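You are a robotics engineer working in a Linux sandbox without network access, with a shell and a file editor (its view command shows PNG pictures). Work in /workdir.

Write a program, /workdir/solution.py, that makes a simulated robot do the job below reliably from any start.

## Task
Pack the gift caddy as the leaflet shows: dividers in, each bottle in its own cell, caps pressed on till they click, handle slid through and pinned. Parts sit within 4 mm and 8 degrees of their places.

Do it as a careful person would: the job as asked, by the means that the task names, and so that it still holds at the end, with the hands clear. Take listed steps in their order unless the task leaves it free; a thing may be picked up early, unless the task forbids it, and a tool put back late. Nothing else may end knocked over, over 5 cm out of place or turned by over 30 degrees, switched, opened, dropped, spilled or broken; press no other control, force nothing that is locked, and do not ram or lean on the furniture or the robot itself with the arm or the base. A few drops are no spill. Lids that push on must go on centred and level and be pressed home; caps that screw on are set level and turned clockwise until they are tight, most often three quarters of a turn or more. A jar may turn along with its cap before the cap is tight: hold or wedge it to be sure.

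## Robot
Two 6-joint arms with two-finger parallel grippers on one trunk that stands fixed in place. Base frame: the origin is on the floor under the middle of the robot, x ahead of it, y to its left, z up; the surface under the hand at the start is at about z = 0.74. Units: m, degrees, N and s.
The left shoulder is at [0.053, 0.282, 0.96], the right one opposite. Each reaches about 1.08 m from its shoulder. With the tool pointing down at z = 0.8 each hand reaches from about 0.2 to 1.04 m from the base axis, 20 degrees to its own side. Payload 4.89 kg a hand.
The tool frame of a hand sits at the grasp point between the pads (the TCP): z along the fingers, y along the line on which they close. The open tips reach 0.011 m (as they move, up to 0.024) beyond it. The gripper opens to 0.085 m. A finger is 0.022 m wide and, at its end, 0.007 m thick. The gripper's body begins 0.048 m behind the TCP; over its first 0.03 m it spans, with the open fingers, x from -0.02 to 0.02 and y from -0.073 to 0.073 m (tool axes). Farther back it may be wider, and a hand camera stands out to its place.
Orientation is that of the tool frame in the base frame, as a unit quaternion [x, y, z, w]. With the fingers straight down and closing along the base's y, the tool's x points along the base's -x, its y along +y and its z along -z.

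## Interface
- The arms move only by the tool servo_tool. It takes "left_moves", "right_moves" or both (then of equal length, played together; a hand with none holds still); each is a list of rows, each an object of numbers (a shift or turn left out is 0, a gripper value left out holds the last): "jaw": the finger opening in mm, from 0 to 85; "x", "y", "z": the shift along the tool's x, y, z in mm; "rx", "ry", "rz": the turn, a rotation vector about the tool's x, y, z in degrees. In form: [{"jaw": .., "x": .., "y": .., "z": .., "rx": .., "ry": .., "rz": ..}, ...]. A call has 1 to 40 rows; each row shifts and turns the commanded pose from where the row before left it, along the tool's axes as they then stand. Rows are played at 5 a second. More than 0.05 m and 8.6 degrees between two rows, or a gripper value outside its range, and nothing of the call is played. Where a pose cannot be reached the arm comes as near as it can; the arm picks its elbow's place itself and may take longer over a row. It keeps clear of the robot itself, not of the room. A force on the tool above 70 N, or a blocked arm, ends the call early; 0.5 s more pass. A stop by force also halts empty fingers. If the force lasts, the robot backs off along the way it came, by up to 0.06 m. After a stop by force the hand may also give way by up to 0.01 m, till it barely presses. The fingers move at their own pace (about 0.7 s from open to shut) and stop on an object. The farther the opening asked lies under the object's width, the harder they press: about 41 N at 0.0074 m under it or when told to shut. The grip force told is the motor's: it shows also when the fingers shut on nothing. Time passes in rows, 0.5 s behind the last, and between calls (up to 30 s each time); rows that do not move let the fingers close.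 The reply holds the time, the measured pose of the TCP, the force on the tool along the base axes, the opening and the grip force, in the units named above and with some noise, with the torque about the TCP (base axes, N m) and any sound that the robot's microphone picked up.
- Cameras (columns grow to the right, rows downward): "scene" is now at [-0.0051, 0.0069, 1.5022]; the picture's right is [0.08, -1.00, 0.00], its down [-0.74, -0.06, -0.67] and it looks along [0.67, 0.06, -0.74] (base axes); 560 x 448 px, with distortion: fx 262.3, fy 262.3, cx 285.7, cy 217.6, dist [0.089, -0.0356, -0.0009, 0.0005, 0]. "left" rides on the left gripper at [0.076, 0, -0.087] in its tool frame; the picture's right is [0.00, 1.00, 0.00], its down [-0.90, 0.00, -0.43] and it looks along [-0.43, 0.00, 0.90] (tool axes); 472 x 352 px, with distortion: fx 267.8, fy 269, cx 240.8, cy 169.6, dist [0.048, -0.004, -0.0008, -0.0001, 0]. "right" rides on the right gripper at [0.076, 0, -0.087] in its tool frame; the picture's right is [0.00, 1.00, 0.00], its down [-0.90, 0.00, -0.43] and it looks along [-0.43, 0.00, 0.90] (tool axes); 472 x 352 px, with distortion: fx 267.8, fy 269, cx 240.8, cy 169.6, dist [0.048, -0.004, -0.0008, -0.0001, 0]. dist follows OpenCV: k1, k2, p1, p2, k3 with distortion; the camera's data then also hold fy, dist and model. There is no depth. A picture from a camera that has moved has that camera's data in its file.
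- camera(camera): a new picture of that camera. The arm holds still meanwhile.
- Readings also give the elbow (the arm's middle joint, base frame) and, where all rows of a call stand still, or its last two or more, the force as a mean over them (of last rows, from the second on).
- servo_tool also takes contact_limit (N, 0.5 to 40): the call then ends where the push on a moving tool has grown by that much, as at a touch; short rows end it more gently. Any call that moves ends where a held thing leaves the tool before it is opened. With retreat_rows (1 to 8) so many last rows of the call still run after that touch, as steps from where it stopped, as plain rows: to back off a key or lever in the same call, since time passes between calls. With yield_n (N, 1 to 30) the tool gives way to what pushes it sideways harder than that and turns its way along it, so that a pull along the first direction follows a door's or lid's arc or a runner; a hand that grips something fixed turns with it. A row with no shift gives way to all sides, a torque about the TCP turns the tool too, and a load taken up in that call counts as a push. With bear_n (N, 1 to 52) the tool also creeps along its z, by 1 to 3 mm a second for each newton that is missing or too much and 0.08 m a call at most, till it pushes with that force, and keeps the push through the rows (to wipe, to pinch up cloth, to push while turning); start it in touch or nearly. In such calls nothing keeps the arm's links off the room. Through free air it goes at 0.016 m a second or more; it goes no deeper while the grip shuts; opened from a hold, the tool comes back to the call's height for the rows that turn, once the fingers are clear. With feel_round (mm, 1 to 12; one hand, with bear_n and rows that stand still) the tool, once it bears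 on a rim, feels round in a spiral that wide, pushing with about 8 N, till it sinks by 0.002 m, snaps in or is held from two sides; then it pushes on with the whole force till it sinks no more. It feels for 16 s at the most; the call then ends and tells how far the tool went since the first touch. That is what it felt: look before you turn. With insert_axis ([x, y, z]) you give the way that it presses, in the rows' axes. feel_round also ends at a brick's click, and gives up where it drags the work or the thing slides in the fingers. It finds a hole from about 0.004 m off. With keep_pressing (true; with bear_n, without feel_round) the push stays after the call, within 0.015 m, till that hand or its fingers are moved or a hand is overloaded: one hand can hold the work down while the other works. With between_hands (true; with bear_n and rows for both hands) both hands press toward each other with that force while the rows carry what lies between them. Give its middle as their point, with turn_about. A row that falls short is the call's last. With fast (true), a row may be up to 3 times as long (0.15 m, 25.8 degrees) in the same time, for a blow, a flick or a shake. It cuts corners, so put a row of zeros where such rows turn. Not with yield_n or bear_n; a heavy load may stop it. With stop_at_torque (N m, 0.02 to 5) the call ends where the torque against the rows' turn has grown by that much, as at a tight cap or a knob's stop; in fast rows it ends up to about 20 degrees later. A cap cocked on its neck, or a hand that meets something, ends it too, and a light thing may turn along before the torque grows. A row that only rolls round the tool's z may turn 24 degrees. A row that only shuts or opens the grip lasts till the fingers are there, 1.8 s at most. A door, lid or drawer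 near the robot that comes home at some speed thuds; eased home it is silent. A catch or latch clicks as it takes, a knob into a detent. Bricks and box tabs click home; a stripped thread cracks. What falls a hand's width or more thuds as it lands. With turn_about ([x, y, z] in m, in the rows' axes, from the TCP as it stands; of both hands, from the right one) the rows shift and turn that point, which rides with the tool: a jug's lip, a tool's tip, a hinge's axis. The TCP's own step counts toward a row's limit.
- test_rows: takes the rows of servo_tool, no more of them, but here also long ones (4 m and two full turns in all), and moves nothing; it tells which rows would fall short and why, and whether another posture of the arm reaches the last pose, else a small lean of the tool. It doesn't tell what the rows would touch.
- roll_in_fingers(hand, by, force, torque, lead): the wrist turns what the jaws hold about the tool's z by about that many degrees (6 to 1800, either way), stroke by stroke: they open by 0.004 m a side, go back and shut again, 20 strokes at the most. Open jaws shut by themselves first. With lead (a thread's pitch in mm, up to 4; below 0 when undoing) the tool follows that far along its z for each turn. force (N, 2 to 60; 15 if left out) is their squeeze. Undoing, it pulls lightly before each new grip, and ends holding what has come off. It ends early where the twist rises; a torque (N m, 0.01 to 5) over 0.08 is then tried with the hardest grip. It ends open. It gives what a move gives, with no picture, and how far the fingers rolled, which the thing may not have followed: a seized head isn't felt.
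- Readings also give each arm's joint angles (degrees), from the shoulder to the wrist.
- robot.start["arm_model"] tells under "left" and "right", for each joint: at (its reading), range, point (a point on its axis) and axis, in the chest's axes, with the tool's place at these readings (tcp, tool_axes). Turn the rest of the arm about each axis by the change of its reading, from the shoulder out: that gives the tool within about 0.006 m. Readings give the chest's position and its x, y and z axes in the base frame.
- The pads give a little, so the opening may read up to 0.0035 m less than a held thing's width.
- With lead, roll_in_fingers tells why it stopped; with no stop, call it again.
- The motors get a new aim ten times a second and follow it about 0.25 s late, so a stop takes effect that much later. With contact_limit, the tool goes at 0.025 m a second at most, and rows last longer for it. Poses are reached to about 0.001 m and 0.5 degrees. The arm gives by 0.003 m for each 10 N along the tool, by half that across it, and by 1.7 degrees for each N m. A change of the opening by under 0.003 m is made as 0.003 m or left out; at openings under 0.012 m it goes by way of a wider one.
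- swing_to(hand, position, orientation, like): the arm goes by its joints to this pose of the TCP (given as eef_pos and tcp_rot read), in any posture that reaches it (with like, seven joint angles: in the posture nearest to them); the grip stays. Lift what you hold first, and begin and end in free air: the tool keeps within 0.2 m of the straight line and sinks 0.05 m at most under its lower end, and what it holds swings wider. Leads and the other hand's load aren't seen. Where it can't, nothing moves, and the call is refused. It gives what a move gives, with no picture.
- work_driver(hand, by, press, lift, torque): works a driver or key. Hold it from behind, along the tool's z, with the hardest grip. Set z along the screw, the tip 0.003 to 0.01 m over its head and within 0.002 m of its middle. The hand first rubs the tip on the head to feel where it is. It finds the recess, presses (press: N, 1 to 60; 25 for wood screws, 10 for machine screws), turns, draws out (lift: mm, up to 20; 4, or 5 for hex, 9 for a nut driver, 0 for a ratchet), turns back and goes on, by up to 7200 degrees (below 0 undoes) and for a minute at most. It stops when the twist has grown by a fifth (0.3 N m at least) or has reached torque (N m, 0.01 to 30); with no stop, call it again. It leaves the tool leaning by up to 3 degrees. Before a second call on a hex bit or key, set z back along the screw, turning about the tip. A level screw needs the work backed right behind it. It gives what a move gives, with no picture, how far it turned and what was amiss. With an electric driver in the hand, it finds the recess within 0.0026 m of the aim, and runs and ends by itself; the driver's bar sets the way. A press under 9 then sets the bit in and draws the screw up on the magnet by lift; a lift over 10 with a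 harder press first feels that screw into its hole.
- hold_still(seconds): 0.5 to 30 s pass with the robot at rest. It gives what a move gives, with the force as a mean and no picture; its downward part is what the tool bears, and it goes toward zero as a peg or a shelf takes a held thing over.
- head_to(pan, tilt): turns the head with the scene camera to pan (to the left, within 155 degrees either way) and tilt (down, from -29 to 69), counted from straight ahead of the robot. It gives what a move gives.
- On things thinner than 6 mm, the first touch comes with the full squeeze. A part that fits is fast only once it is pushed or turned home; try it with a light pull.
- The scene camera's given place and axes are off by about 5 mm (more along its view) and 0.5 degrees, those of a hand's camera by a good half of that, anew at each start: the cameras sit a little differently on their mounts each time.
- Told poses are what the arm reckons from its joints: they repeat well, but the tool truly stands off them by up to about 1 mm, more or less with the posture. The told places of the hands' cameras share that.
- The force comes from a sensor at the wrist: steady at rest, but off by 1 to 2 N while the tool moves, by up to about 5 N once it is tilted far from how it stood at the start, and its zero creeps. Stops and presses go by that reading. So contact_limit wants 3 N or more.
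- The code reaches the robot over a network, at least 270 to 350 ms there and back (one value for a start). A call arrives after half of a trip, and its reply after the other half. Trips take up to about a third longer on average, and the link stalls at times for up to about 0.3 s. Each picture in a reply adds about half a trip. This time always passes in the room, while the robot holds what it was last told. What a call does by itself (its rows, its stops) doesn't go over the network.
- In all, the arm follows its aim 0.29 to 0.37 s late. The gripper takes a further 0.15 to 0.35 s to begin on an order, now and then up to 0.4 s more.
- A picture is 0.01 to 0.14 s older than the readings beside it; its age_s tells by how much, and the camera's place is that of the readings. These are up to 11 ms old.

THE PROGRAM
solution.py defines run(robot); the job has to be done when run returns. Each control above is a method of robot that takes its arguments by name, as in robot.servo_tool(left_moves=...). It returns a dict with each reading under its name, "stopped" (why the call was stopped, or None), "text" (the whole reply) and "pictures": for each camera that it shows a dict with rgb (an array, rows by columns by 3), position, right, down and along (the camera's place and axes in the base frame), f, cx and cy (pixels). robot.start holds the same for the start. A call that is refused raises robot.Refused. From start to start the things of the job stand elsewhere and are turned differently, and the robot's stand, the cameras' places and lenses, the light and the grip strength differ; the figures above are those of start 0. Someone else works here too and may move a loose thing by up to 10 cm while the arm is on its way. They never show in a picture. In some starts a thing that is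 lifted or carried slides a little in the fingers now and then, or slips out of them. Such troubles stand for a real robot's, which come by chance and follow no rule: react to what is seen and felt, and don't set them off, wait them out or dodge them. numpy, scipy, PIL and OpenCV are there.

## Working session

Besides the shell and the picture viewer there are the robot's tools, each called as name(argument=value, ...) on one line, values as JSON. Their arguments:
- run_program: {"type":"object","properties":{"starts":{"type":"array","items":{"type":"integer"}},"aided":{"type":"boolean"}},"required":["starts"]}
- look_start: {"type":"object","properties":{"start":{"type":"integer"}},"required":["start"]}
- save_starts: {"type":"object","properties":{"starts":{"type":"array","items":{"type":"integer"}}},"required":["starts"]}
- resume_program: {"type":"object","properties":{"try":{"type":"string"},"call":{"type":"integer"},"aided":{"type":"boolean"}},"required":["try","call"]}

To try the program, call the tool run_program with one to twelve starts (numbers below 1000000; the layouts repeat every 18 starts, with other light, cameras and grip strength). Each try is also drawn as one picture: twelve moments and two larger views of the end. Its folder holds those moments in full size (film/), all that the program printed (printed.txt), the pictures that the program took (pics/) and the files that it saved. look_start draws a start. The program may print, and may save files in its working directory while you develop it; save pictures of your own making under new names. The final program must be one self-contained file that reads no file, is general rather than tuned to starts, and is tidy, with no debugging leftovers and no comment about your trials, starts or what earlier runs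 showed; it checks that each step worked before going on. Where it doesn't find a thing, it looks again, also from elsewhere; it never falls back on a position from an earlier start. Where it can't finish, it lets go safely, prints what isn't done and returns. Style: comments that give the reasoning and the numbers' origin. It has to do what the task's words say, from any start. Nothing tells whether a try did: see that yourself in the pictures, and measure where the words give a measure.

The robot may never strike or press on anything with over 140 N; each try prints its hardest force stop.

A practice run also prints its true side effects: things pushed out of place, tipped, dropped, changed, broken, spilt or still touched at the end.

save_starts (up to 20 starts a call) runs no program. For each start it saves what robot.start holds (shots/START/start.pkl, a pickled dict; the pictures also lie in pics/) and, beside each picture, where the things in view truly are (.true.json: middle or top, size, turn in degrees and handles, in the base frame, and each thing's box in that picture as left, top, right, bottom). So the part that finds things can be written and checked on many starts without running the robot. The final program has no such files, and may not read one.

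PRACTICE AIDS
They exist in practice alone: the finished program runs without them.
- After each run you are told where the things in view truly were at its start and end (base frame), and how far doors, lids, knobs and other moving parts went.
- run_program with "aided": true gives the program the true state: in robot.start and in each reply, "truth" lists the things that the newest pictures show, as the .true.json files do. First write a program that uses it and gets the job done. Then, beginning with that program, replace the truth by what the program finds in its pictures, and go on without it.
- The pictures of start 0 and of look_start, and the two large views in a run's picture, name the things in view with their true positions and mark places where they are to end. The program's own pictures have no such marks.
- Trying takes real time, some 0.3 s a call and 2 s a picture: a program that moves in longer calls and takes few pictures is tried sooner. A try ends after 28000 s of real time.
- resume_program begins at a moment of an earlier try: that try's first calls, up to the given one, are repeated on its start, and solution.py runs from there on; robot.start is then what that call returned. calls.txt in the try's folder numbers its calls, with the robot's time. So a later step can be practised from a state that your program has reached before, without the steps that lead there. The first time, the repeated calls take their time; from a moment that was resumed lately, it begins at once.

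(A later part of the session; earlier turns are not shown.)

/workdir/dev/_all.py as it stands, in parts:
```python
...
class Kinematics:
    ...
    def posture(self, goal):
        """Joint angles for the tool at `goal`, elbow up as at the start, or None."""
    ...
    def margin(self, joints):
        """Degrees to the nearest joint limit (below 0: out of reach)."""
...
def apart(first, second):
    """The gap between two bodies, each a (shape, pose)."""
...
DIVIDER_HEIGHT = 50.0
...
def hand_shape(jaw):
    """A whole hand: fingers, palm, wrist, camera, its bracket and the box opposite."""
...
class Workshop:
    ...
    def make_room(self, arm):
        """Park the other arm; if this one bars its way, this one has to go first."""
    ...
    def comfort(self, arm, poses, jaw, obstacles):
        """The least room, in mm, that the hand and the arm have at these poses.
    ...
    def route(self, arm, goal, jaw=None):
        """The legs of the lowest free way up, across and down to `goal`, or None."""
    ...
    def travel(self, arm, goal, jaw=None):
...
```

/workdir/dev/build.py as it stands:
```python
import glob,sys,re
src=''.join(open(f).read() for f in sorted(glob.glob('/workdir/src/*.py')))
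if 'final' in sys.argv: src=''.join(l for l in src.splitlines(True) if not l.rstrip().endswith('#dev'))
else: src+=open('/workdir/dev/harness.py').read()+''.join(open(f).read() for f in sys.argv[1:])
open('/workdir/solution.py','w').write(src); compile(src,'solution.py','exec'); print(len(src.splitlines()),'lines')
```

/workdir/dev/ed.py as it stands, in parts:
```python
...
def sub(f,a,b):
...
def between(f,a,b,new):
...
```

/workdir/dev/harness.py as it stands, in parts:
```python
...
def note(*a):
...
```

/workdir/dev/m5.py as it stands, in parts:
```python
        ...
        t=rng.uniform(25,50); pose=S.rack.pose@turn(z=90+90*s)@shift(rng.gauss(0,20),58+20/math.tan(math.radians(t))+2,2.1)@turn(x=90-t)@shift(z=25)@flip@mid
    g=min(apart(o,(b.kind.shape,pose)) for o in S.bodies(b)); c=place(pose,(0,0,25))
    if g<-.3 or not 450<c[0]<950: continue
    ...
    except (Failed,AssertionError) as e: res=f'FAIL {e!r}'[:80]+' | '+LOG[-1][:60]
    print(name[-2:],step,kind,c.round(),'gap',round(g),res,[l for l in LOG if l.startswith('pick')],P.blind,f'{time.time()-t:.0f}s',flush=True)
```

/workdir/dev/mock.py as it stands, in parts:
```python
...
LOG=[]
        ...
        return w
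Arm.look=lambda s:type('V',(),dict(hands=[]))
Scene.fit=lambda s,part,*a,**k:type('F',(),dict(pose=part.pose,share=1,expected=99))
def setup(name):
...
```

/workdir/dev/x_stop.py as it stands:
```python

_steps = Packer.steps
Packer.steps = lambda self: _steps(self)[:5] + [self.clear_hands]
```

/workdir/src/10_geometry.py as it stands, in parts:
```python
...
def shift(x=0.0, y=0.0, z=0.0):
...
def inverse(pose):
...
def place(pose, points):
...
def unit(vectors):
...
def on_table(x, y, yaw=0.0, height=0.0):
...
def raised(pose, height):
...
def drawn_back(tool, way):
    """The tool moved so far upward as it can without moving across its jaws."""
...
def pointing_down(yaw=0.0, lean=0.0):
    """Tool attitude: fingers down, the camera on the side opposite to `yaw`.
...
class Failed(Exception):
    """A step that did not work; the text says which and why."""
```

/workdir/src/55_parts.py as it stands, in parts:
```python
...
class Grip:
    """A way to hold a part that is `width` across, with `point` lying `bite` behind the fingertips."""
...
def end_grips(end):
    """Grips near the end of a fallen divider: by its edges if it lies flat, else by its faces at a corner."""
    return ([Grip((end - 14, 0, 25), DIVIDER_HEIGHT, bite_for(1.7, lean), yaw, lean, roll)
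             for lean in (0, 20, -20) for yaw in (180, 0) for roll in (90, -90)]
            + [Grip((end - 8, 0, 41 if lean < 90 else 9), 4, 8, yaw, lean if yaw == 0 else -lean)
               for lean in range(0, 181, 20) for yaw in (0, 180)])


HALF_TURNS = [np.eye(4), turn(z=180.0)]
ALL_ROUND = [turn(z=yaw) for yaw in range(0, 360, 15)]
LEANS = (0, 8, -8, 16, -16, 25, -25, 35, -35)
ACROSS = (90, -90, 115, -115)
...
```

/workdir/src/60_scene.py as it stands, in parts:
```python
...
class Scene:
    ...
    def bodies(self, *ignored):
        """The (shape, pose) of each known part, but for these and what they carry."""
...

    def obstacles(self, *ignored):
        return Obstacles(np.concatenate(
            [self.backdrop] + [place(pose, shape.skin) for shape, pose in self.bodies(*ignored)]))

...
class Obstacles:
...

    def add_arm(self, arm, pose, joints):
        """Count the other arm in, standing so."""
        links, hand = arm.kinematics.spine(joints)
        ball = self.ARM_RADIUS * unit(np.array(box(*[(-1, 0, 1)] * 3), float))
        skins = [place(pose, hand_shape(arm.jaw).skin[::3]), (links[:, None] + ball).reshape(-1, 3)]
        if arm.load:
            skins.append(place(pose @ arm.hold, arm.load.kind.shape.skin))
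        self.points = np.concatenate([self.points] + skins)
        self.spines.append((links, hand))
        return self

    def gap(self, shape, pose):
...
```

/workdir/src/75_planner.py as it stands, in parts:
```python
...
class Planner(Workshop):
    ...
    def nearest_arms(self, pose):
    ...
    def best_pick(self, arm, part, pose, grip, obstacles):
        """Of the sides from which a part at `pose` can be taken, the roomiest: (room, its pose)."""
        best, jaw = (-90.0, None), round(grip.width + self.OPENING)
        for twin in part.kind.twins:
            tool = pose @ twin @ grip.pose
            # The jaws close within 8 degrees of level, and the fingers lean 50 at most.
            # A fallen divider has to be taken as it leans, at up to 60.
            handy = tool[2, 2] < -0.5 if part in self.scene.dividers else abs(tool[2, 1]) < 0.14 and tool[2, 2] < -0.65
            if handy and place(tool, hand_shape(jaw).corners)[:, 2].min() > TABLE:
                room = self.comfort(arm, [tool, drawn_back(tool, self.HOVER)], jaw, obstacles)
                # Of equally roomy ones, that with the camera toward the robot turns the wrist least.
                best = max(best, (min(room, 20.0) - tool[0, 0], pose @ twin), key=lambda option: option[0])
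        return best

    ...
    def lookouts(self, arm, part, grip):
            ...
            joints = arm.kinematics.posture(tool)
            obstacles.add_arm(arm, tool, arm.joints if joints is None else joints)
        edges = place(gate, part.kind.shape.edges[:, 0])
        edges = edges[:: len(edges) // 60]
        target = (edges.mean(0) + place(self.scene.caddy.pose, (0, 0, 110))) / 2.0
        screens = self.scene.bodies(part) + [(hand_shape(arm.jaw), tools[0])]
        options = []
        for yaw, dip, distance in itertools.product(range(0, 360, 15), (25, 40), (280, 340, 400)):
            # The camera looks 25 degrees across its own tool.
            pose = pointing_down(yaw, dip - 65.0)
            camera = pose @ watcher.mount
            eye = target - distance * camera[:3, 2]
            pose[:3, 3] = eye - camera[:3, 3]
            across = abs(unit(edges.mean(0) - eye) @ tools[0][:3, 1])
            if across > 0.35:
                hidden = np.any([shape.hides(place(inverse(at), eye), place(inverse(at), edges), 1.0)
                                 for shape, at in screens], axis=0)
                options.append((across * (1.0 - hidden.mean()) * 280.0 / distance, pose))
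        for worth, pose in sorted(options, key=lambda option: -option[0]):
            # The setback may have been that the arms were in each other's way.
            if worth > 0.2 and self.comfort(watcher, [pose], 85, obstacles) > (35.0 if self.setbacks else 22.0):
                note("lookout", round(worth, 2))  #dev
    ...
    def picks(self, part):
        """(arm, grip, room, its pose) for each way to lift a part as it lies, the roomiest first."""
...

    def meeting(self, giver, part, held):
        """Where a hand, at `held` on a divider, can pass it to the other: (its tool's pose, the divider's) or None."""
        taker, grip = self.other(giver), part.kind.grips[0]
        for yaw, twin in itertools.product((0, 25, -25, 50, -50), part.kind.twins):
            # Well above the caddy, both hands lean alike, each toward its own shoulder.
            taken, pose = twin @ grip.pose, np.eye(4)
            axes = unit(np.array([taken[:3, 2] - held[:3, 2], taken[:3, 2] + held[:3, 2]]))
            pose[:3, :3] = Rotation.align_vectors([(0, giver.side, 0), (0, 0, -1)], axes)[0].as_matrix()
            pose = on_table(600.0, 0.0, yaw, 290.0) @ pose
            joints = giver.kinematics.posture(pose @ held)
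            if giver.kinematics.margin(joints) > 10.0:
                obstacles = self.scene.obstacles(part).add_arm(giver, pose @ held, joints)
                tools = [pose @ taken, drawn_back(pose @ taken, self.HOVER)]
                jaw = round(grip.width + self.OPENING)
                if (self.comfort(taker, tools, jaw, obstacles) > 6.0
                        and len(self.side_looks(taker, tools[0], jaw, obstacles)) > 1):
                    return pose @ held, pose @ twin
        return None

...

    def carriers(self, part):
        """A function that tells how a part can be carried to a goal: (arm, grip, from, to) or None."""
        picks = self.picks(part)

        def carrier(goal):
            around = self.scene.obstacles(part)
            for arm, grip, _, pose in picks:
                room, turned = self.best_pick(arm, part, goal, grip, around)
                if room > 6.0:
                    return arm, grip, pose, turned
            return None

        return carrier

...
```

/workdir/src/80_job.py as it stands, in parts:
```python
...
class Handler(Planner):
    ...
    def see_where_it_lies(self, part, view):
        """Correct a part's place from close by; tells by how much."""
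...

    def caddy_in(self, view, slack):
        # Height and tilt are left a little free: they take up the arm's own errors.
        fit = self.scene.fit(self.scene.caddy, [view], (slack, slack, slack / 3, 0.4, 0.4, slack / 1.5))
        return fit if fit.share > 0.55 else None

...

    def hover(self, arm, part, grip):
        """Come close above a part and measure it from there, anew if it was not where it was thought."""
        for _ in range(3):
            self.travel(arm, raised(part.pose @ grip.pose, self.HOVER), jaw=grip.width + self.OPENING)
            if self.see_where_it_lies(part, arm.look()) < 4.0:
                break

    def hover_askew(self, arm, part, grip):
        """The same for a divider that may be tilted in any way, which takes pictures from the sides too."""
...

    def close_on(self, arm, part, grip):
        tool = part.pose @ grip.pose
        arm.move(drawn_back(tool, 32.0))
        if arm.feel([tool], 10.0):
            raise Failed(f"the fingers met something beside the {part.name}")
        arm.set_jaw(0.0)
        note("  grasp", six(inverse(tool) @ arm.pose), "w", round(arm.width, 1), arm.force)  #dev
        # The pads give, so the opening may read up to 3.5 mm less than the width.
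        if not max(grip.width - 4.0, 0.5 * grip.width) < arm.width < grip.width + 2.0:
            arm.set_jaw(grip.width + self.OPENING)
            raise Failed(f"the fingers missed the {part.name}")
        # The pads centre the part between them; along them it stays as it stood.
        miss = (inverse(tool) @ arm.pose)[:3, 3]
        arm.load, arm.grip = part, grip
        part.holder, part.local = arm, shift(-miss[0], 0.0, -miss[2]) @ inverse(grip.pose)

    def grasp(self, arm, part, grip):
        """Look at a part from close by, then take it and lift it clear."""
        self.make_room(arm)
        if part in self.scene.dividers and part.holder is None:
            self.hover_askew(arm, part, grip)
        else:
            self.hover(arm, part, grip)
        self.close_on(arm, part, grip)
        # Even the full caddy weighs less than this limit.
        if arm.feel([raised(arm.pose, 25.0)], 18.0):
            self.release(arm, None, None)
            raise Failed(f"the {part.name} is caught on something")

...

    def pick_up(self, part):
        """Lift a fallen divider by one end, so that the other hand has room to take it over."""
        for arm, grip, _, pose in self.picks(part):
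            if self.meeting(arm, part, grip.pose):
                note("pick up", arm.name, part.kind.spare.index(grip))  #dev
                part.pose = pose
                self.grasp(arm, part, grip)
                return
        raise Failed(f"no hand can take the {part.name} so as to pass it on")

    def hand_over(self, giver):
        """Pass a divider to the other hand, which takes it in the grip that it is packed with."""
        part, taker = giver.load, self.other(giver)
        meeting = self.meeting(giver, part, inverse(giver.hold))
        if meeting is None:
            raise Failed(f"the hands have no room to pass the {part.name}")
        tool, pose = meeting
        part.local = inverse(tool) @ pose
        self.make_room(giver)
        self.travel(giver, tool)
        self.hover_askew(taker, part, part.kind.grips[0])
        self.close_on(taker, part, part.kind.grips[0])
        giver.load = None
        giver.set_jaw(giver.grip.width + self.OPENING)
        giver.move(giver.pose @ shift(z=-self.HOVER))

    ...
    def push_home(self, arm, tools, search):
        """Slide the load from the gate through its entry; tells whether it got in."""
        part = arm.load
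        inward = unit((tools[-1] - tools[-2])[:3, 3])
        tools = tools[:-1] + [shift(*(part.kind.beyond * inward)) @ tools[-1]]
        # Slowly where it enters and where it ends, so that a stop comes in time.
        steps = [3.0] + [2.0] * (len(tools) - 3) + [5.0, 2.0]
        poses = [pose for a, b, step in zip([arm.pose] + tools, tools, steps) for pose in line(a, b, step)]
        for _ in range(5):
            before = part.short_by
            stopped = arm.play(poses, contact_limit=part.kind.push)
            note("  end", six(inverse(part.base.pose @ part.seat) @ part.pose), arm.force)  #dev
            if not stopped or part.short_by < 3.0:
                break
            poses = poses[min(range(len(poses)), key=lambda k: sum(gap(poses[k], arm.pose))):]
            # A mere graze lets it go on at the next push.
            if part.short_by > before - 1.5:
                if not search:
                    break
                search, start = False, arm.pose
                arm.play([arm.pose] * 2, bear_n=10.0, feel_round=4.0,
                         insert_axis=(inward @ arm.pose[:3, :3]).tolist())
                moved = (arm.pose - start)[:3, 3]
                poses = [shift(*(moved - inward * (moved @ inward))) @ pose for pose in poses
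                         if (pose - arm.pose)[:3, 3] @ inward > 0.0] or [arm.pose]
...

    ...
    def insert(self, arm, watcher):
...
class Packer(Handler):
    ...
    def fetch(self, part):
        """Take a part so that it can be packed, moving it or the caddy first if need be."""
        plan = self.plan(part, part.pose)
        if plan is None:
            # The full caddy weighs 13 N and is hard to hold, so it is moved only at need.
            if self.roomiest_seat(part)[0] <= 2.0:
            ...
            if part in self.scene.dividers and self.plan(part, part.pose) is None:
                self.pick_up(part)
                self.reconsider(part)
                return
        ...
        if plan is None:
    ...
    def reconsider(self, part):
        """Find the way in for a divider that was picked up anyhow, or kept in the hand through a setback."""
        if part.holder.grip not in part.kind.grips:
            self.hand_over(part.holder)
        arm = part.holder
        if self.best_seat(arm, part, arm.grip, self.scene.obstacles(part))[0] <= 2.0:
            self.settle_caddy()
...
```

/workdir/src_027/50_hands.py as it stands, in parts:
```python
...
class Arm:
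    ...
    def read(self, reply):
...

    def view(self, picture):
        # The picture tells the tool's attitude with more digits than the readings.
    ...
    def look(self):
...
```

View /workdir/runs/028_start88/film.png

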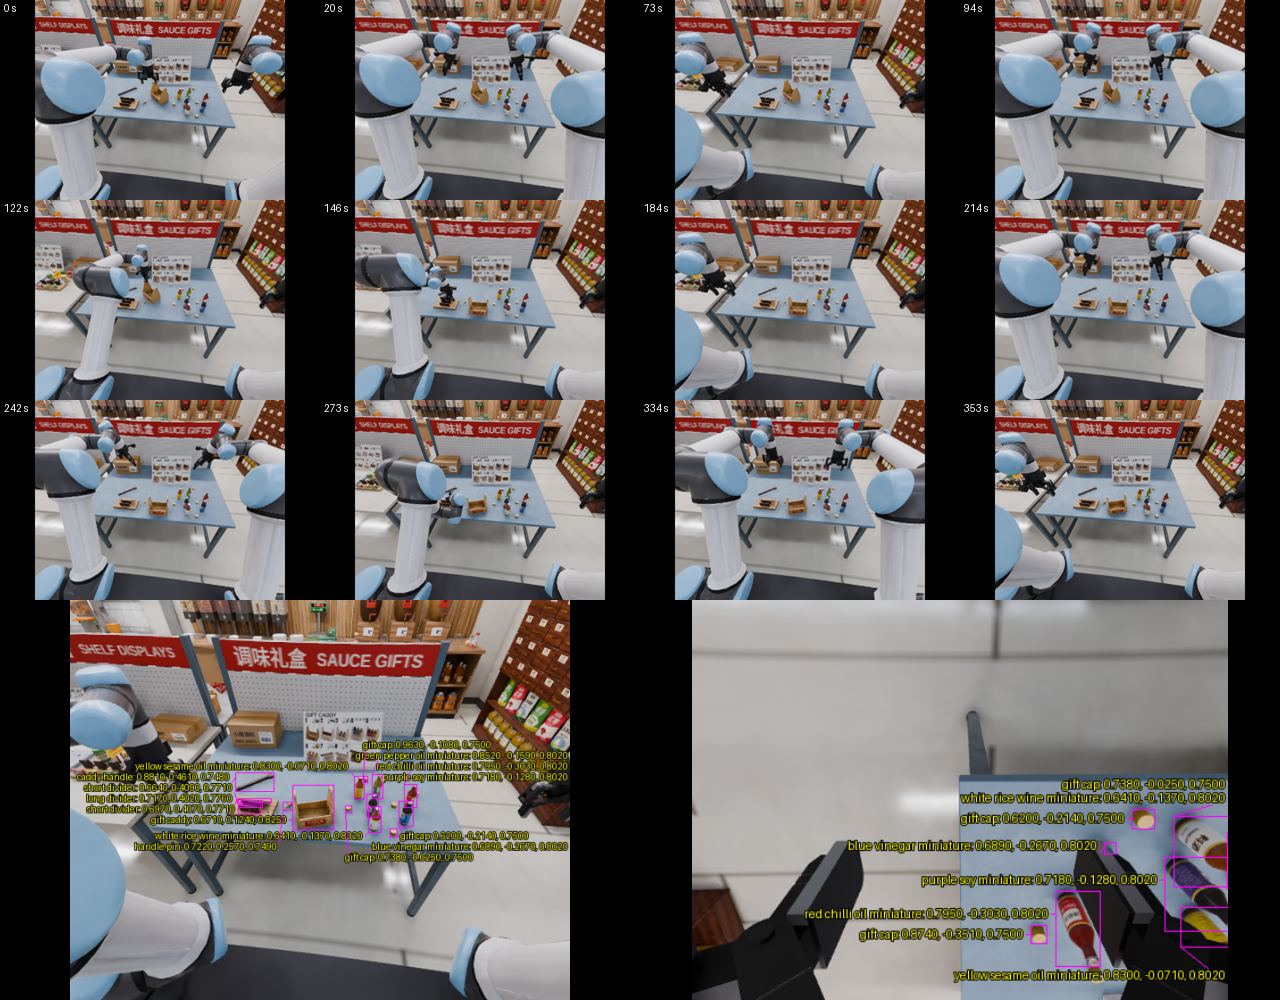

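```bash
cd /workdir; python3 - <<'E'
import sys; sys.path.insert(0,'dev')
from ed import *
between('75_planner.py','''            # The jaws close within 8 degrees''','''            if handy and''','''            # The fingers lean 53 degrees at most, and close within 8 of level but on a leaning divider.
            handy = tool[2, 2] < -0.6 and (abs(tool[2, 1]) < 0.14 or part in self.scene.dividers)
''')
between('75_planner.py','    def meeting(self','    def carriers(self','''    def meeting(self, giver):
        """How a hand can pass a divider to the other: (its tool's pose, the divider's, the other's grip).

        If it is in the way of the grip for packing, the other hand takes the far end, to pass it back.
        """
        part, held, taker = giver.load, inverse(giver.hold), self.other(giver)
        for grip, yaw, twin in itertools.product(part.kind.grips + part.kind.spare[-2:],
                                                 (0, 25, -25, 50, -50), part.kind.twins):
            # Well above the caddy, both hands lean alike, each toward its own shoulder.
            taken, pose = twin @ grip.pose, np.eye(4)
            axes = unit(np.array([taken[:3, 2] - held[:3, 2], taken[:3, 2] + held[:3, 2]]))
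            pose[:3, :3] = Rotation.align_vectors([(0, giver.side, 0), (0, 0, -1)], axes)[0].as_matrix()
            pose = on_table(600.0, 0.0, yaw, 290.0) @ pose
            joints = giver.kinematics.posture(pose @ held)
            if giver.kinematics.margin(joints) > 10.0:
                obstacles = self.scene.obstacles(part).add_arm(giver, pose @ held, joints, loaded=False)
                tools = [pose @ taken, drawn_back(pose @ taken, self.HOVER)]
                if self.comfort(taker, tools, round(grip.width + self.OPENING), obstacles) > 18.0:
                    return pose @ held, pose @ twin, grip
        raise Failed(f"the hands have no room to pass the {part.name}")

''')
sub('60_scene.py','def add_arm(self, arm, pose, joints):','def add_arm(self, arm, pose, joints, loaded=True):')
sub('60_scene.py','''        if arm.load:
            skins''','''        if arm.load and loaded:
            skins''')
sub('75_planner.py','''            # The camera looks 25 degrees across its own tool.
            pose = pointing_down(yaw, dip - 65.0)
            camera = pose @ watcher.mount
            eye = target - distance * camera[:3, 2]
            pose[:3, 3] = eye - camera[:3, 3]
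''','''            pose = watcher.aimed(target, yaw, dip, distance)
            eye = (pose @ watcher.mount)[:3, 3]
''')
sub('50_hands.py','''    def view(self, picture):''','''    def aimed(self, target, yaw, dip, distance):
        """The tool's pose for the camera to look at `target` from that side, so steeply and from so far."""
        # The camera looks 25 degrees across its own tool.
        pose = pointing_down(yaw, dip - 65.0)
        return shift(*(target - place(pose @ self.mount, (0.0, 0.0, distance)))) @ pose

    def view(self, picture):''')
between('55_parts.py','''            + [Grip((end - 8, 0, 41''','''

HALF_TURNS''','''            + [Grip((end - 7, 0, 41 if lean < 90 else 9), 4, 8, yaw, lean if yaw == 0 else -lean)
               for lean in range(0, 181, 20) for yaw in (0, 180)]
            + [Grip((end - 7, 0, 25), 4, 8, yaw, lean) for yaw, lean in ((0, 90), (180, -90))])
''')
sub('55_parts.py','else by its faces at a corner.','else by its faces.')
between('80_job.py','    def hover(self','    def close_on','')
sub('80_job.py','''    def caddy_in(self''','''    def see_askew(self, arm, part):
        """Measure a divider that may be tilted in any way, from close by and from three sides."""
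        other, middle, views = self.other(arm), part.pose @ shift(z=DIVIDER_HEIGHT / 2), []
        obstacles = self.scene.obstacles().add_arm(other, other.pose, other.joints)
        for dip, yaw in itertools.product((60, 35), (0, 45, -45, 90, -90, 135, -135)):
            pose = arm.aimed(middle[:3, 3], yaw, dip, 240.0)
            new = len(views) < 3 and all((pose @ arm.mount)[:3, 2] @ view.pose[:3, 2] < 0.85 for view in views)
            if new and self.comfort(arm, [pose], 85, obstacles) > 20.0 and self.route(arm, pose, 85.0):
                self.travel(arm, pose, 85.0)
                views.append(arm.look())
                views[-1].hands.append((hand_shape(other.jaw), other.pose))
        for slack in ((4, 4, 4, 7, 5, 4), (2, 2, 2, 3, 2, 2)):
            fit = self.scene.fit(part, views, slack, middle)
            if fit.share < 0.5:
                raise Failed(f"the {part.name} is not where it was")
            part.pose = fit.pose

    def caddy_in(self''')
sub('80_job.py','''        if part in self.scene.dividers and part.holder is None:
            self.hover_askew(arm, part, grip)
        else:
            self.hover(arm, part, grip)
''','''        for _ in range(3):
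            self.travel(arm, drawn_back(part.pose @ grip.pose, self.HOVER), grip.width + self.OPENING)
            if self.scene.askew(part) or self.see_where_it_lies(part, arm.look()) < 4.0:
                break
''')
sub('60_scene.py','''    def obstacles(self''','''    def askew(self, part):
        """Whether this is a fallen divider."""
        return part in self.dividers and part.holder is None

    def obstacles(self''')
between('80_job.py','    def pick_up(self','''        giver.load = None''','''    def hand_over(self, giver):
        part, taker = giver.load, self.other(giver)
        tool, pose, grip = self.meeting(giver)
        note("hand over", giver.name, grip in part.kind.grips)  #dev
        part.local = inverse(tool) @ pose
        self.make_room(giver)
        self.travel(giver, tool)
        self.see_askew(taker, part)
        # The room between the hands was planned with 18 mm to spare: 4 degrees at the wrist.
        if max(gap(pose, part.pose)) > 4.0:
            return
        self.travel(taker, drawn_back(part.pose @ grip.pose, self.HOVER), grip.width + self.OPENING)
        self.close_on(taker, part, grip)
''')
sub('80_job.py','''        plan = self.plan(part, part.pose)
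        if plan is None:
            # The full caddy''','''        if self.scene.askew(part):
            arm = self.nearest_arms(part.pose)[0]
            self.make_room(arm)
            self.see_askew(arm, part)
        plan = self.plan(part, part.pose)
        if plan is None:
            # The full caddy''')
sub('80_job.py','''                self.pick_up(part)
''','''                arm, grip, _, part.pose = self.picks(part)[0]
                note("pick up", arm.name, part.kind.spare.index(grip))  #dev
                self.grasp(arm, part, grip)
''')
sub('80_job.py','''        if part.holder.grip not in part.kind.grips:
            self.hand_over(part.holder)
        arm = part.holder
''','''        for _ in range(5):
            arm = part.holder
            if arm.grip in part.kind.grips:
                break
            self.hand_over(arm)
        else:
            raise Failed(f"the {part.name} cannot be passed to the other hand")
''')
p='dev/mock.py'; s=open(p).read()
s=s.replace("dict(hands=[]))","dict(hands=[],pose=s.pose@s.mount))")
s=s.replace("Scene.fit=lambda s,part,*a,**k:type('F',(),dict(pose=part.pose,share=1,expected=99))","Scene.fit=lambda s,part,*a,**k:(len(a[0]) and a[1][0]==4 and LOG.append(f'views {len(a[0])}'),type('F',(),dict(pose=part.pose,share=1,expected=99)))[1]")
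open(p,'w').write(s)
p='dev/m5.py'; s=open(p).read()
s=s.replace("[l for l in LOG if l.startswith('pick')]","' '.join(l.replace('hand over','HO').replace('pick up ','').replace('views ','v') for l in LOG if l.startswith(('pick','hand','views')))")
s=s.replace("g=min(apart(o,(b.kind.shape,pose)) for o in S.bodies(b))","g=min(apart(o,(b.kind.shape,raised(pose,z))) for o in S.bodies(b) for z in (0,3))")
open(p,'w').write(s)
E
cd dev; timeout 550 python3 m5.py 42 2 flat,flat,rack,end,edge,lean,ramp
```

```text
85 3 flat [543. 227. 742.] gap 1 FAIL Failed('no hand can take the short divider where it is') | plan short divider 2.0 None v2 [] 0s
80 2 flat [681. 493. 742.] gap 4 ok v3 left 8 HO left True v3 [] 1s
86 4 rack [574. 401. 762.] gap 0 ok v3 left 4 HO left False v3 HO right True v3 [] 3s
91 2 end [682. 254. 807.] gap 7 ok v3 left 18 HO left True v3 ['long divider'] 1s
81 4 edge [745. 173. 765.] gap 0 ok v3 left 30 HO left True v3 [] 1s
90 2 lean [609. 410. 781.] gap 0 ok v3 left 12 HO left False v3 HO right True v3 [] 3s
80 2 ramp [512. 354. 757.] gap 1 ok v3 left 1 HO left True v3 [] 1s
80 4 flat [630. 270. 742.] gap 17 ok v3 left 1 HO left True v3 [] 1s
86 4 flat [508. 273. 742.] gap 6 ok v3 left 1 HO left True v3 [] 1s
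85 4 rack [586. 464. 762.] gap 0 ok v3 left 0 HO left True v3 [] 1s
86 4 end [680. 263. 784.] gap 22 ok v3 left 19 HO left True v3 [] 2s
84 4 edge [537. 282. 765.] gap 18 ok v3 [] 1s
80 3 lean [545. 479. 784.] gap 1 ok v3 left 13 HO left False v3 HO right True v3 [] 4s
90 3 ramp [604. 547. 757.] gap 0 ok v3 left 0 HO left True v3 [] 1s
81 3 flat [669. 279. 742.] gap 10 ok v3 left 0 HO left True v3 [] 1s
81 3 flat [733. 169. 742.] gap 7 ok v3 left 1 HO left True v3 [] 1s
82 4 rack [702. 384. 762.] gap 0 ok v3 left 6 HO left True v3 [] 1s
82 4 end [730. 189. 784.] gap 34 ok v3 [] 1s
89 2 edge [645. 342. 765.] gap 8 ok v3 left 29 HO left True v3 [] 1s
90 2 lean [609. 421. 781.] gap 0 ok v3 left 12 HO left False v3 HO right True v3 [] 3s
82 3 ramp [638. 475. 753.] gap 0 ok v3 left 1 HO left True v3 [] 1s
89 2 flat [789. 386. 742.] gap 11 ok v3 left 1 HO left True v3 [] 2s
86 4 flat [490. 391. 742.] gap 0 ok v3 left 1 HO left True v3 [] 1s
89 3 rack [660. 445. 762.] gap 0 ok v3 left 3 HO left True v3 [] 1s
85 3 end [624. 330. 784.] gap 33 ok v3 [] 1s
90 2 edge [704. 408. 765.] gap 29 ok v3 left 28 HO left True v3 ['long divider'] 1s
84 2 lean [553. 435. 779.] gap 0 ok v3 left 14 HO left False v3 HO right True v3 [] 2s
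91 3 ramp [645. 620. 753.] gap 2 ok v3 left 0 HO left True v3 [] 1s
81 2 flat [773. 174. 742.] gap 33 ok v3 left 0 HO left True v3 [] 1s
91 2 flat [647. 348. 742.] gap 10 ok v3 left 1 HO left True v3 ['long divider'] 1s
83 4 rack [649. 310. 762.] gap 0 ok v3 left 0 HO left True v3 [] 1s
91 2 end [785. 478. 807.] gap 42 ok v3 left 18 HO left True v3 ['long divider'] 1s
91 2 edge [538. 311. 765.] gap 46 ok v3 ['long divider'] 1s
90 3 lean [579. 443. 778.] gap 0 FAIL Failed('no hand can take the short divider where it is') | plan short divider 2.0 None v3 [] 0s
82 4 ramp [662. 200. 752.] gap 4 ok v3 left 9 HO left True v3 [] 1s
80 2 flat [689. 454. 742.] gap 8 ok v3 left 0 HO left True v3 [] 2s
81 3 flat [720. 140. 742.] gap 18 FAIL Failed('no hand can take the short divider where it is') | plan short divider 2.0 None v3 [] 0s
84 4 rack [557. 433. 762.] gap 0 ok v3 left 7 HO left True v3 [] 3s
82 4 end [709. 152. 784.] gap 6 FAIL Failed('no hand can take the short divider where it is') | plan short divider 2.0 None v3 [] 0s
84 3 edge [616. 261. 765.] gap 23 ok v3 [] 1s
81 3 lean [545. 469. 780.] gap 0 FAIL Failed('no hand can take the short divider where it is') | plan short divider 2.0 None v3 [] 0s
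86 3 ramp [603. 522. 754.] gap 0 ok v3 left 0 HO left True v3 [] 1s
```

```bash
cd /workdir && python3 dev/resume.py 027_start88 2 call=73 lost=2 dev/x_stop.py
```

```text
2329 lines
resume 027_start88 call 73
```

resume_program(try="027_start88", call=73)

```text
start 88: the program ran to its end; ended at 652 s after 286 calls; force stops 0; side effects: caddy long on the floor; picture: runs/029_start88/film.png
truly, at the start (base frame, m): gift caddy middle [0.812, 0.118, 0.825], turned -136.0 degrees; long divider middle [0.734, 0.406, 0.771], turned -93.0 degrees; short divider middle [0.699, 0.407, 0.771], turned -93.0 degrees; short divider middle [0.664, 0.409, 0.771], turned -93.0 degrees; purple soy miniature middle [0.718, -0.128, 0.802], turned -148.0 degrees; red chilli oil miniature middle [0.795, -0.303, 0.802], turned -50.0 degrees; yellow sesame oil miniature middle [0.83, -0.071, 0.802], turned 153.0 degrees; blue vinegar miniature middle [0.689, -0.267, 0.802], turned -165.0 degrees; green pepper oil miniature middle [0.852, -0.159, 0.802], turned -54.0 degrees; white rice wine miniature middle [0.641, -0.137, 0.802], turned -17.0 degrees; caddy handle middle [0.881, 0.461, 0.748], turned 133.0 degrees; handle pin middle [0.722, 0.257, 0.749], turned 59.0 degrees; gift cap middle [0.963, -0.108, 0.75], turned 71.0 degrees; gift cap middle [0.874, -0.351, 0.75], turned -47.0 degrees; gift cap middle [0.738, -0.025, 0.75], turned 174.0 degrees; gift cap middle [0.62, -0.214, 0.75], turned -40.0 degrees
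truly, at the end (base frame, m): gift caddy middle [0.655, 0.105, 0.825], turned -90.0 degrees; long divider middle [0.46, 0.331, 0.002], turned 116.0 degrees; short divider middle [0.699, 0.407, 0.771], turned -93.0 degrees; short divider middle [0.664, 0.409, 0.771], turned -93.0 degrees; purple soy miniature middle [0.718, -0.128, 0.802], turned -148.0 degrees; red chilli oil miniature middle [0.795, -0.303, 0.802], turned -50.0 degrees; yellow sesame oil miniature middle [0.83, -0.071, 0.802], turned 153.0 degrees; blue vinegar miniature middle [0.689, -0.267, 0.802], turned -165.0 degrees; green pepper oil miniature middle [0.852, -0.159, 0.802], turned -54.0 degrees; white rice wine miniature middle [0.641, -0.137, 0.802], turned -17.0 degrees; caddy handle middle [0.881, 0.461, 0.748], turned 133.0 degrees; handle pin middle [0.722, 0.257, 0.749], turned 59.0 degrees; gift cap middle [0.963, -0.108, 0.75], turned 71.0 degrees; gift cap middle [0.874, -0.351, 0.75], turned -47.0 degrees; gift cap middle [0.738, -0.025, 0.75], turned 174.0 degrees; gift cap middle [0.62, -0.214, 0.75], turned -40.0 degrees
Setback: the long divider is not to be seen.
Setback: the left arm fell short.
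Setback: the long divider is not to be seen.
Setback: the long divider is not to be seen.
Setback: the long divider is not to be seen.
Setback: the long divider is not where it was.
EXC Failed('a step failed 6 times') call 359
```

```bash
cd /workdir && ls && wc -l src/*.py && ls runs | tail -20 && cat runs/029_start88/log.txt | head -100; cat runs/029_start88/printed.txt | head -60
```

```text
cases
dev
pics
runs
shots
solution.py
src
src_011
src_015
src_018
src_019
src_022
src_027
start0
summary.py
   102 src/10_geometry.py
   106 src/20_arm.py
   174 src/25_shapes.py
   270 src/30_camera.py
   143 src/40_survey.py
   106 src/50_hands.py
   245 src/55_parts.py
   247 src/60_scene.py
   167 src/70_workshop.py
   172 src/75_planner.py
   516 src/80_job.py
  2248 total
022_start78
022_start79
023_start74
024_start74
025_start74
026_start70
027_start80
027_start81
027_start82
027_start83
027_start84
027_start85
027_start86
027_start87
027_start88
027_start89
027_start90
027_start91
028_start88
029_start88
[73 0s] === step 2
[73 0s] TROUBLE the long divider is not to be seen
[76 0s]   travel left [ 450.  490. 1080.] room 40 h 185 False [0. 0.]
[76 0s]   travel right [ 450. -490. 1080.] room 40 h 0 False [0. 0.]
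[76 0s]   travel left [ 450.  490. 1080.] room 40 h 185 False [0. 0.]
[77 159s]    said ['left hand out of reach, approached as far as the arm can: row 6 (row 6: joint 3 at its end (1 is at the shoulder); short by 0.037 m and 8.0 degrees)']
[77 159s] TROUBLE the left arm fell short
[80 159s]   travel left [ 450.  490. 1080.] room 40 h 185 False [0. 0.]
[80 159s]   travel right [ 450. -490. 1080.] room 40 h 0 False [0. 0.]
[80 159s]   travel left [ 450.  490. 1080.] room 40 h 185 False [0. 0.]
[82 167s]    said ['heard: thud, thud']
[103 192s]     fit1 caddy 0.88/1738 moved [-0.3 -0.3  0.   0.   0.  -0.3] spread [0.1 0.1 0.  0.  0.  0. ]
[103 192s]     fit2 rack 0.98/784 moved [0. 0. 0. 0. 0. 0.] spread [0.1 0.1 0.  0.  0.  0.1]
[103 192s]     fit3 blue bottle 0.79/1263 moved [-0.1  0.1  0.   0.   0.   0. ] spread [0.1 0.1 0.  0.  0.  0. ]
[103 192s]     fit4 green bottle 0.81/1274 moved [-0.1  0.2  0.   0.   0.   0. ] spread [0.1 0.1 0.  0.  0.  0. ]
[103 192s]     fit5 white bottle 0.81/1221 moved [0.  0.1 0.  0.  0.  0. ] spread [0.1 0.1 0.  0.  0.  0. ]
[103 192s]     fit6 purple bottle 0.80/1272 moved [-0.2  0.2  0.   0.   0.   0. ] spread [0.1 0.1 0.  0.  0.  0. ]
[103 192s]     fit7 red bottle 0.82/1344 moved [-0.1  0.   0.   0.   0.   0. ] spread [0.1 0.1 0.  0.  0.  0. ]
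[103 192s]     fit8 yellow bottle 0.84/1229 moved [-0.1  0.1  0.   0.   0.   0. ] spread [0.1 0.1 0.  0.  0.  0. ]
[103 192s]     fit9 cap 0.92/712 moved [-0.1  0.   0.   0.   0.   0. ] spread [0.1 0.1 0.  0.  0.  0. ]
[103 192s]     fit10 cap 0.92/701 moved [0.1 0.1 0.  0.  0.  0. ] spread [0.1 0.1 0.  0.  0.  0. ]
[103 192s]     fit11 cap 0.93/728 moved [-0.2  0.1  0.   0.   0.   0. ] spread [0.1 0.1 0.  0.  0.  0. ]
[103 192s]     fit12 cap 0.90/725 moved [-0.   0.1  0.   0.   0.   0. ] spread [0.1 0.1 0.  0.  0.  0. ]
[103 192s]     fit13 cap 0.91/745 moved [-0.   0.1  0.   0.   0.   0. ] spread [0.1 0.1 0.  0.  0.  0. ]
[103 192s]     fit14 cap 0.90/689 moved [-0.1  0.   0.   0.   0.   0. ] spread [0.1 0.1 0.  0.  0.  0. ]
[103 192s]     fit15 handle 0.97/1607 moved [ 0.2 -0.   0.   0.   0.  -0. ] spread [0.1 0.1 0.  0.  0.  0.1]
[103 192s]     fit16 pin 0.82/931 moved [ 0.1 -0.1  0.   0.   0.  -0.7] spread [0.1 0.1 0.  0.  0.  0.2]
[103 192s]   plate 0.13 -0.32 400 [1036.6  189.2  806. ]
[103 192s]     fit17 long divider 0.52/1049 moved [ 1.9 -2.1 -1.7 -1.  -0.2  0.2] spread [0.5 0.1 0.1 0.3 0.2 0.1]
[103 192s]     fit18 long divider 0.51/1022 moved [0.  0.8 3.  0.8 1.3 0.9] spread [0.7 0.1 0.1 0.3 0.2 0.1]
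[103 192s]   plate 0.07 -0.18 400 [ 936.5 -532.1  808.7]
[103 192s]     fit19 long divider 0.54/225 moved [-1.5 -3.9  2.8 -2.3 -1.2  0.2] spread [2.6 1.7 0.6 2.9 0.6 1. ]
[103 192s]     fit20 long divider 0.49/180 moved [-2.9  2.2 -3.2 -3.3  1.2 -0.2] spread [2.6 1.7 0.8 2.8 0.6 1. ]
[103 192s]   plate 0.04 -0.04 400 [736.2 428.4 764.2]
[103 192s]     fit21 long divider 0.53/949 moved [-4.8  0.6 -5.7  2.2  3.1  0.6] spread [0.3 0.2 0.5 0.6 0.6 0.1]
[103 192s]     fit22 long divider 0.49/703 moved [-8.3 -3.4  2.  -4.3  8.9 -0.3] spread [0.4 0.2 0.4 0.5 0.5 0.2]
[103 192s]     fit23 long divider 0.64/363 moved [-0.7 -0.3  0.2  0.   0.   0. ] spread [0.5 0.1 0.7 0.  0.  0. ]
[103 192s]     fit24 long divider 0.62/316 moved [  1.2  -1.5 -14.2   0.    0.    0. ] spread [0.5 0.1 0.7 0.  0.  0. ]
[103 192s] survey: missing ['long divider']
[125 229s]     fit25 caddy 0.91/2200 moved [-0.1  0.1  0.   0.   0.   0.1] spread [0.  0.1 0.  0.  0.  0. ]
[125 229s]     fit26 rack 1.00/686 moved [-0.2  0.2  0.   0.   0.   0. ] spread [0.1 0.1 0.  0.  0.  0.1]
[125 229s]     fit27 blue bottle 0.79/1200 moved [0.2 0.1 0.  0.  0.  0. ] spread [0.1 0.1 0.  0.  0.  0. ]
[125 229s]     fit28 green bottle 0.79/1233 moved [ 0.3 -0.3  0.   0.   0.   0. ] spread [0.1 0.1 0.  0.  0.  0. ]
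[125 229s]     fit29 white bottle 0.86/1304 moved [-0.   0.1  0.   0.   0.   0. ] spread [0.1 0.1 0.  0.  0.  0. ]
[125 229s]     fit30 purple bottle 0.82/1329 moved [0.4 0.4 0.  0.  0.  0. ] spread [0.1 0.1 0.  0.  0.  0. ]
[125 229s]     fit31 red bottle 0.85/1381 moved [0.  0.1 0.  0.  0.  0. ] spread [0.1 0.1 0.  0.  0.  0. ]
[125 229s]     fit32 yellow bottle 0.87/1360 moved [ 0.1 -0.1  0.   0.   0.   0. ] spread [0.1 0.1 0.  0.  0.  0. ]
[125 229s]     fit33 cap 0.92/707 moved [0.1 0.  0.  0.  0.  0. ] spread [0.1 0.1 0.  0.  0.  0. ]
[125 229s]     fit34 cap 0.91/692 moved [0.1 0.1 0.  0.  0.  0. ] spread [0.1 0.1 0.  0.  0.  0. ]
[125 229s]     fit35 cap 0.91/735 moved [ 0.1 -0.3  0.   0.   0.   0. ] spread [0.1 0.1 0.  0.  0.  0. ]
[125 229s]     fit36 cap 0.92/734 moved [0.1 0.  0.  0.  0.  0. ] spread [0.1 0.1 0.  0.  0.  0. ]
[125 229s]     fit37 cap 0.90/735 moved [ 0.3 -0.1  0.   0.   0.   0. ] spread [0.1 0.1 0.  0.  0.  0. ]
[125 229s]     fit38 cap 0.91/647 moved [-0.4  0.3  0.   0.   0.   0. ] spread [0.1 0.1 0.  0.  0.  0. ]
[125 229s]     fit39 handle 0.97/1609 moved [-0.2  0.1  0.   0.   0.   0. ] spread [0.1 0.1 0.  0.  0.  0.1]
[125 229s]     fit40 pin 0.81/923 moved [-0.   0.2  0.   0.   0.  -0.3] spread [0.1 0.1 0.  0.  0.  0.2]
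[125 229s]   plate 0.17 -0.34 400 [1036.9  189.3  806.2]
[125 229s]     fit41 long divider 0.55/1488 moved [-0.8  2.2 -1.2  4.1  3.8 -3.4] spread [0.5 0.1 0.1 0.3 0.2 0.1]
[125 229s]     fit42 long divider 0.54/1505 moved [ 4.9 -5.2  3.1 -4.6 -3.1  0.7] spread [0.7 0.1 0.1 0.2 0.2 0.1]
[125 229s]   plate 0.11 -0.28 400 [1097.1    5.9  785.1]
[125 229s]     fit43 long divider 0.57/1198 moved [-1.5 -1.3 -1.7  5.2  0.9  1.7] spread [0.2 0.2 0.4 0.4 0.4 0.3]
[125 229s]     fit44 long divider 0.57/1209 moved [-0.9 -6.2  2.1 -9.6 -4.6 -4.4] spread [0.2 0.3 0.3 0.5 0.3 0.3]
[125 229s]   plate 0.05 -0.15 400 [ 949.4 -532.2  796.4]
[125 229s]     fit45 long divider 0.30/217 moved [ 1.4  5.9 -2.5 11.4  4.1 -4. ] spread [0.9 1.9 1.4 2.  0.8 1.3]
[125 229s]     fit46 long divider 0.35/258 moved [ 4.4  3.1  3.  12.7 -3.9  1.9] spread [0.9 1.5 1.1 1.8 0.8 1.3]
[125 229s]     fit47 long divider 0.74/243 moved [-2.  -0.2 -0.2  0.   0.  -0. ] spread [1.1 0.2 1.3 0.  0.  0. ]
[125 229s]     fit48 long divider 0.78/326 moved [-1.9 -0.3  4.8  0.   0.  -0. ] spread [1.  0.2 1.5 0.  0.  0. ]
[125 229s] survey: missing ['long divider']
[147 268s]     fit49 caddy 0.91/2198 moved [ 0. -0.  0.  0.  0. -0.] spread [0.  0.1 0.  0.  0.  0. ]
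[147 268s]     fit50 rack 0.99/607 moved [-0.1 -0.1  0.   0.   0.  -0. ] spread [0.1 0.1 0.  0.  0.  0.1]
[147 268s]     fit51 blue bottle 0.81/1254 moved [-0.   0.3  0.   0.   0.   0. ] spread [0.1 0.1 0.  0.  0.  0. ]
[147 268s]     fit52 green bottle 0.79/1234 moved [-0.2 -0.1  0.   0.   0.   0. ] spread [0.1 0.1 0.  0.  0.  0. ]
[147 268s]     fit53 white bottle 0.81/1235 moved [ 0.1 -0.1  0.   0.   0.   0. ] spread [0.1 0.1 0.  0.  0.  0. ]
[147 268s]     fit54 purple bottle 0.79/1263 moved [0.1 0.2 0.  0.  0.  0. ] spread [0.1 0.1 0.  0.  0.  0. ]
[147 268s]     fit55 red bottle 0.83/1309 moved [-0.  -0.2  0.   0.   0.   0. ] spread [0.1 0.1 0.  0.  0.  0. ]
[147 268s]     fit56 yellow bottle 0.87/1363 moved [-0.  0.  0.  0.  0.  0.] spread [0.1 0.1 0.  0.  0.  0. ]
[147 268s]     fit57 cap 0.91/672 moved [-0.2 -0.2  0.   0.   0.   0. ] spread [0.1 0.1 0.  0.  0.  0. ]
[147 268s]     fit58 cap 0.90/709 moved [-0.2 -0.3  0.   0.   0.   0. ] spread [0.1 0.1 0.  0.  0.  0. ]
[147 268s]     fit59 cap 0.95/770 moved [-0.  -0.2  0.   0.   0.   0. ] spread [0.1 0.1 0.  0.  0.  0. ]
[147 268s]     fit60 cap 0.93/748 moved [-0.2  0.   0.   0.   0.   0. ] spread [0.1 0.1 0.  0.  0.  0. ]
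[147 268s]     fit61 cap 0.95/779 moved [-0.  -0.1  0.   0.   0.   0. ] spread [0.1 0.1 0.  0.  0.  0. ]
[147 268s]     fit62 cap 0.91/646 moved [-0.1 -0.1  0.   0.   0.   0. ] spread [0.1 0.1 0.  0.  0.  0. ]
[147 268s]     fit63 handle 0.97/1724 moved [ 0.2 -0.1  0.   0.   0.  -0. ] spread [0.1 0.1 0.  0.  0.  0.1]
[147 268s]     fit64 pin 0.79/945 moved [-0.1  0.   0.   0.   0.   0.4] spread [0.1 0.1 0.  0.  0.  0.2]
[147 268s]   plate 0.2 -0.4 384 [1059.4  143.9  791.1]
[147 268s]     fit65 long divider 0.57/1702 moved [-1.2 -5.8  2.4 -9.   2.  -1.1] spread [0.1 0.3 0.1 0.7 0.1 0.3]
[147 268s]     fit66 long divider 0.58/1721 moved [  0.9  -3.9  -1.2 -10.4  -1.9   1.7] spread [0.1 0.3 0.1 0.8 0.1 0.3]
[147 268s]   plate 0.18 -0.29 400 [1095.3   10.3  766. ]
[147 268s]     fit67 long divider 0.53/1435 moved [-1.3 -6.4  0.4 -7.6  2.8  2.5] spread [0.3 0.1 0.6 0.3 0.6 0.2]
[147 268s]     fit68 long divider 0.51/1337 moved [-0.9  4.6 -3.3  3.3  0.9 -0.6] spread [0.2 0.2 0.5 0.4 0.5 0.2]
[147 268s]   plate 0.07 -0.25 400 [1088.9    2.6  771.2]
[147 268s]     fit69 long divider 0.47/1249 moved [ 1.   4.2 -0.9  5.  -0.9  3. ] spread [0.3 0.2 0.5 0.3 0.4 0.2]
[147 268s]     fit70 long divider 0.45/1169 moved [-1.  -0.3  1.9  5.   3.2 -3.6] spread [0.3 0.2 0.4 0.3 0.5 0.2]
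[147 268s]     fit71 long divider 0.74/243 moved [-1.9 -0.2 -0.2  0.   0.   0. ] spread [1.1 0.2 1.3 0.  0.  0. ]
[147 268s]     fit72 long divider 0.78/325 moved [-1.9 -0.3  4.8  0.   0.   0. ] spread [1.  0.2 1.5 0.  0.  0. ]
[147 268s] survey: missing ['long divider']
[147 268s] TROUBLE the long divider is not to be seen
[150 268s]   travel left [ 450.  490. 1080.] room 40 h 0 False [0. 0.]
[150 268s]   travel right [ 450. -490. 1080.] room 40 h 0 False [0. 0.]
[172 312s]     fit73 caddy 0.87/1704 moved [-0.1 -0.1  0.   0.   0.  -0.1] spread [0.1 0.1 0.  0.  0.  0. ]
[172 312s]     fit74 rack 0.96/771 moved [ 0.3 -0.1  0.   0.   0.  -0.1] spread [0.1 0.1 0.  0.  0.  0.1]
Setback: the long divider is not to be seen.
Setback: the left arm fell short.
Setback: the long divider is not to be seen.
Setback: the long divider is not to be seen.
Setback: the long divider is not to be seen.
Setback: the long divider is not where it was.
EXC Failed('a step failed 6 times') call 359
```

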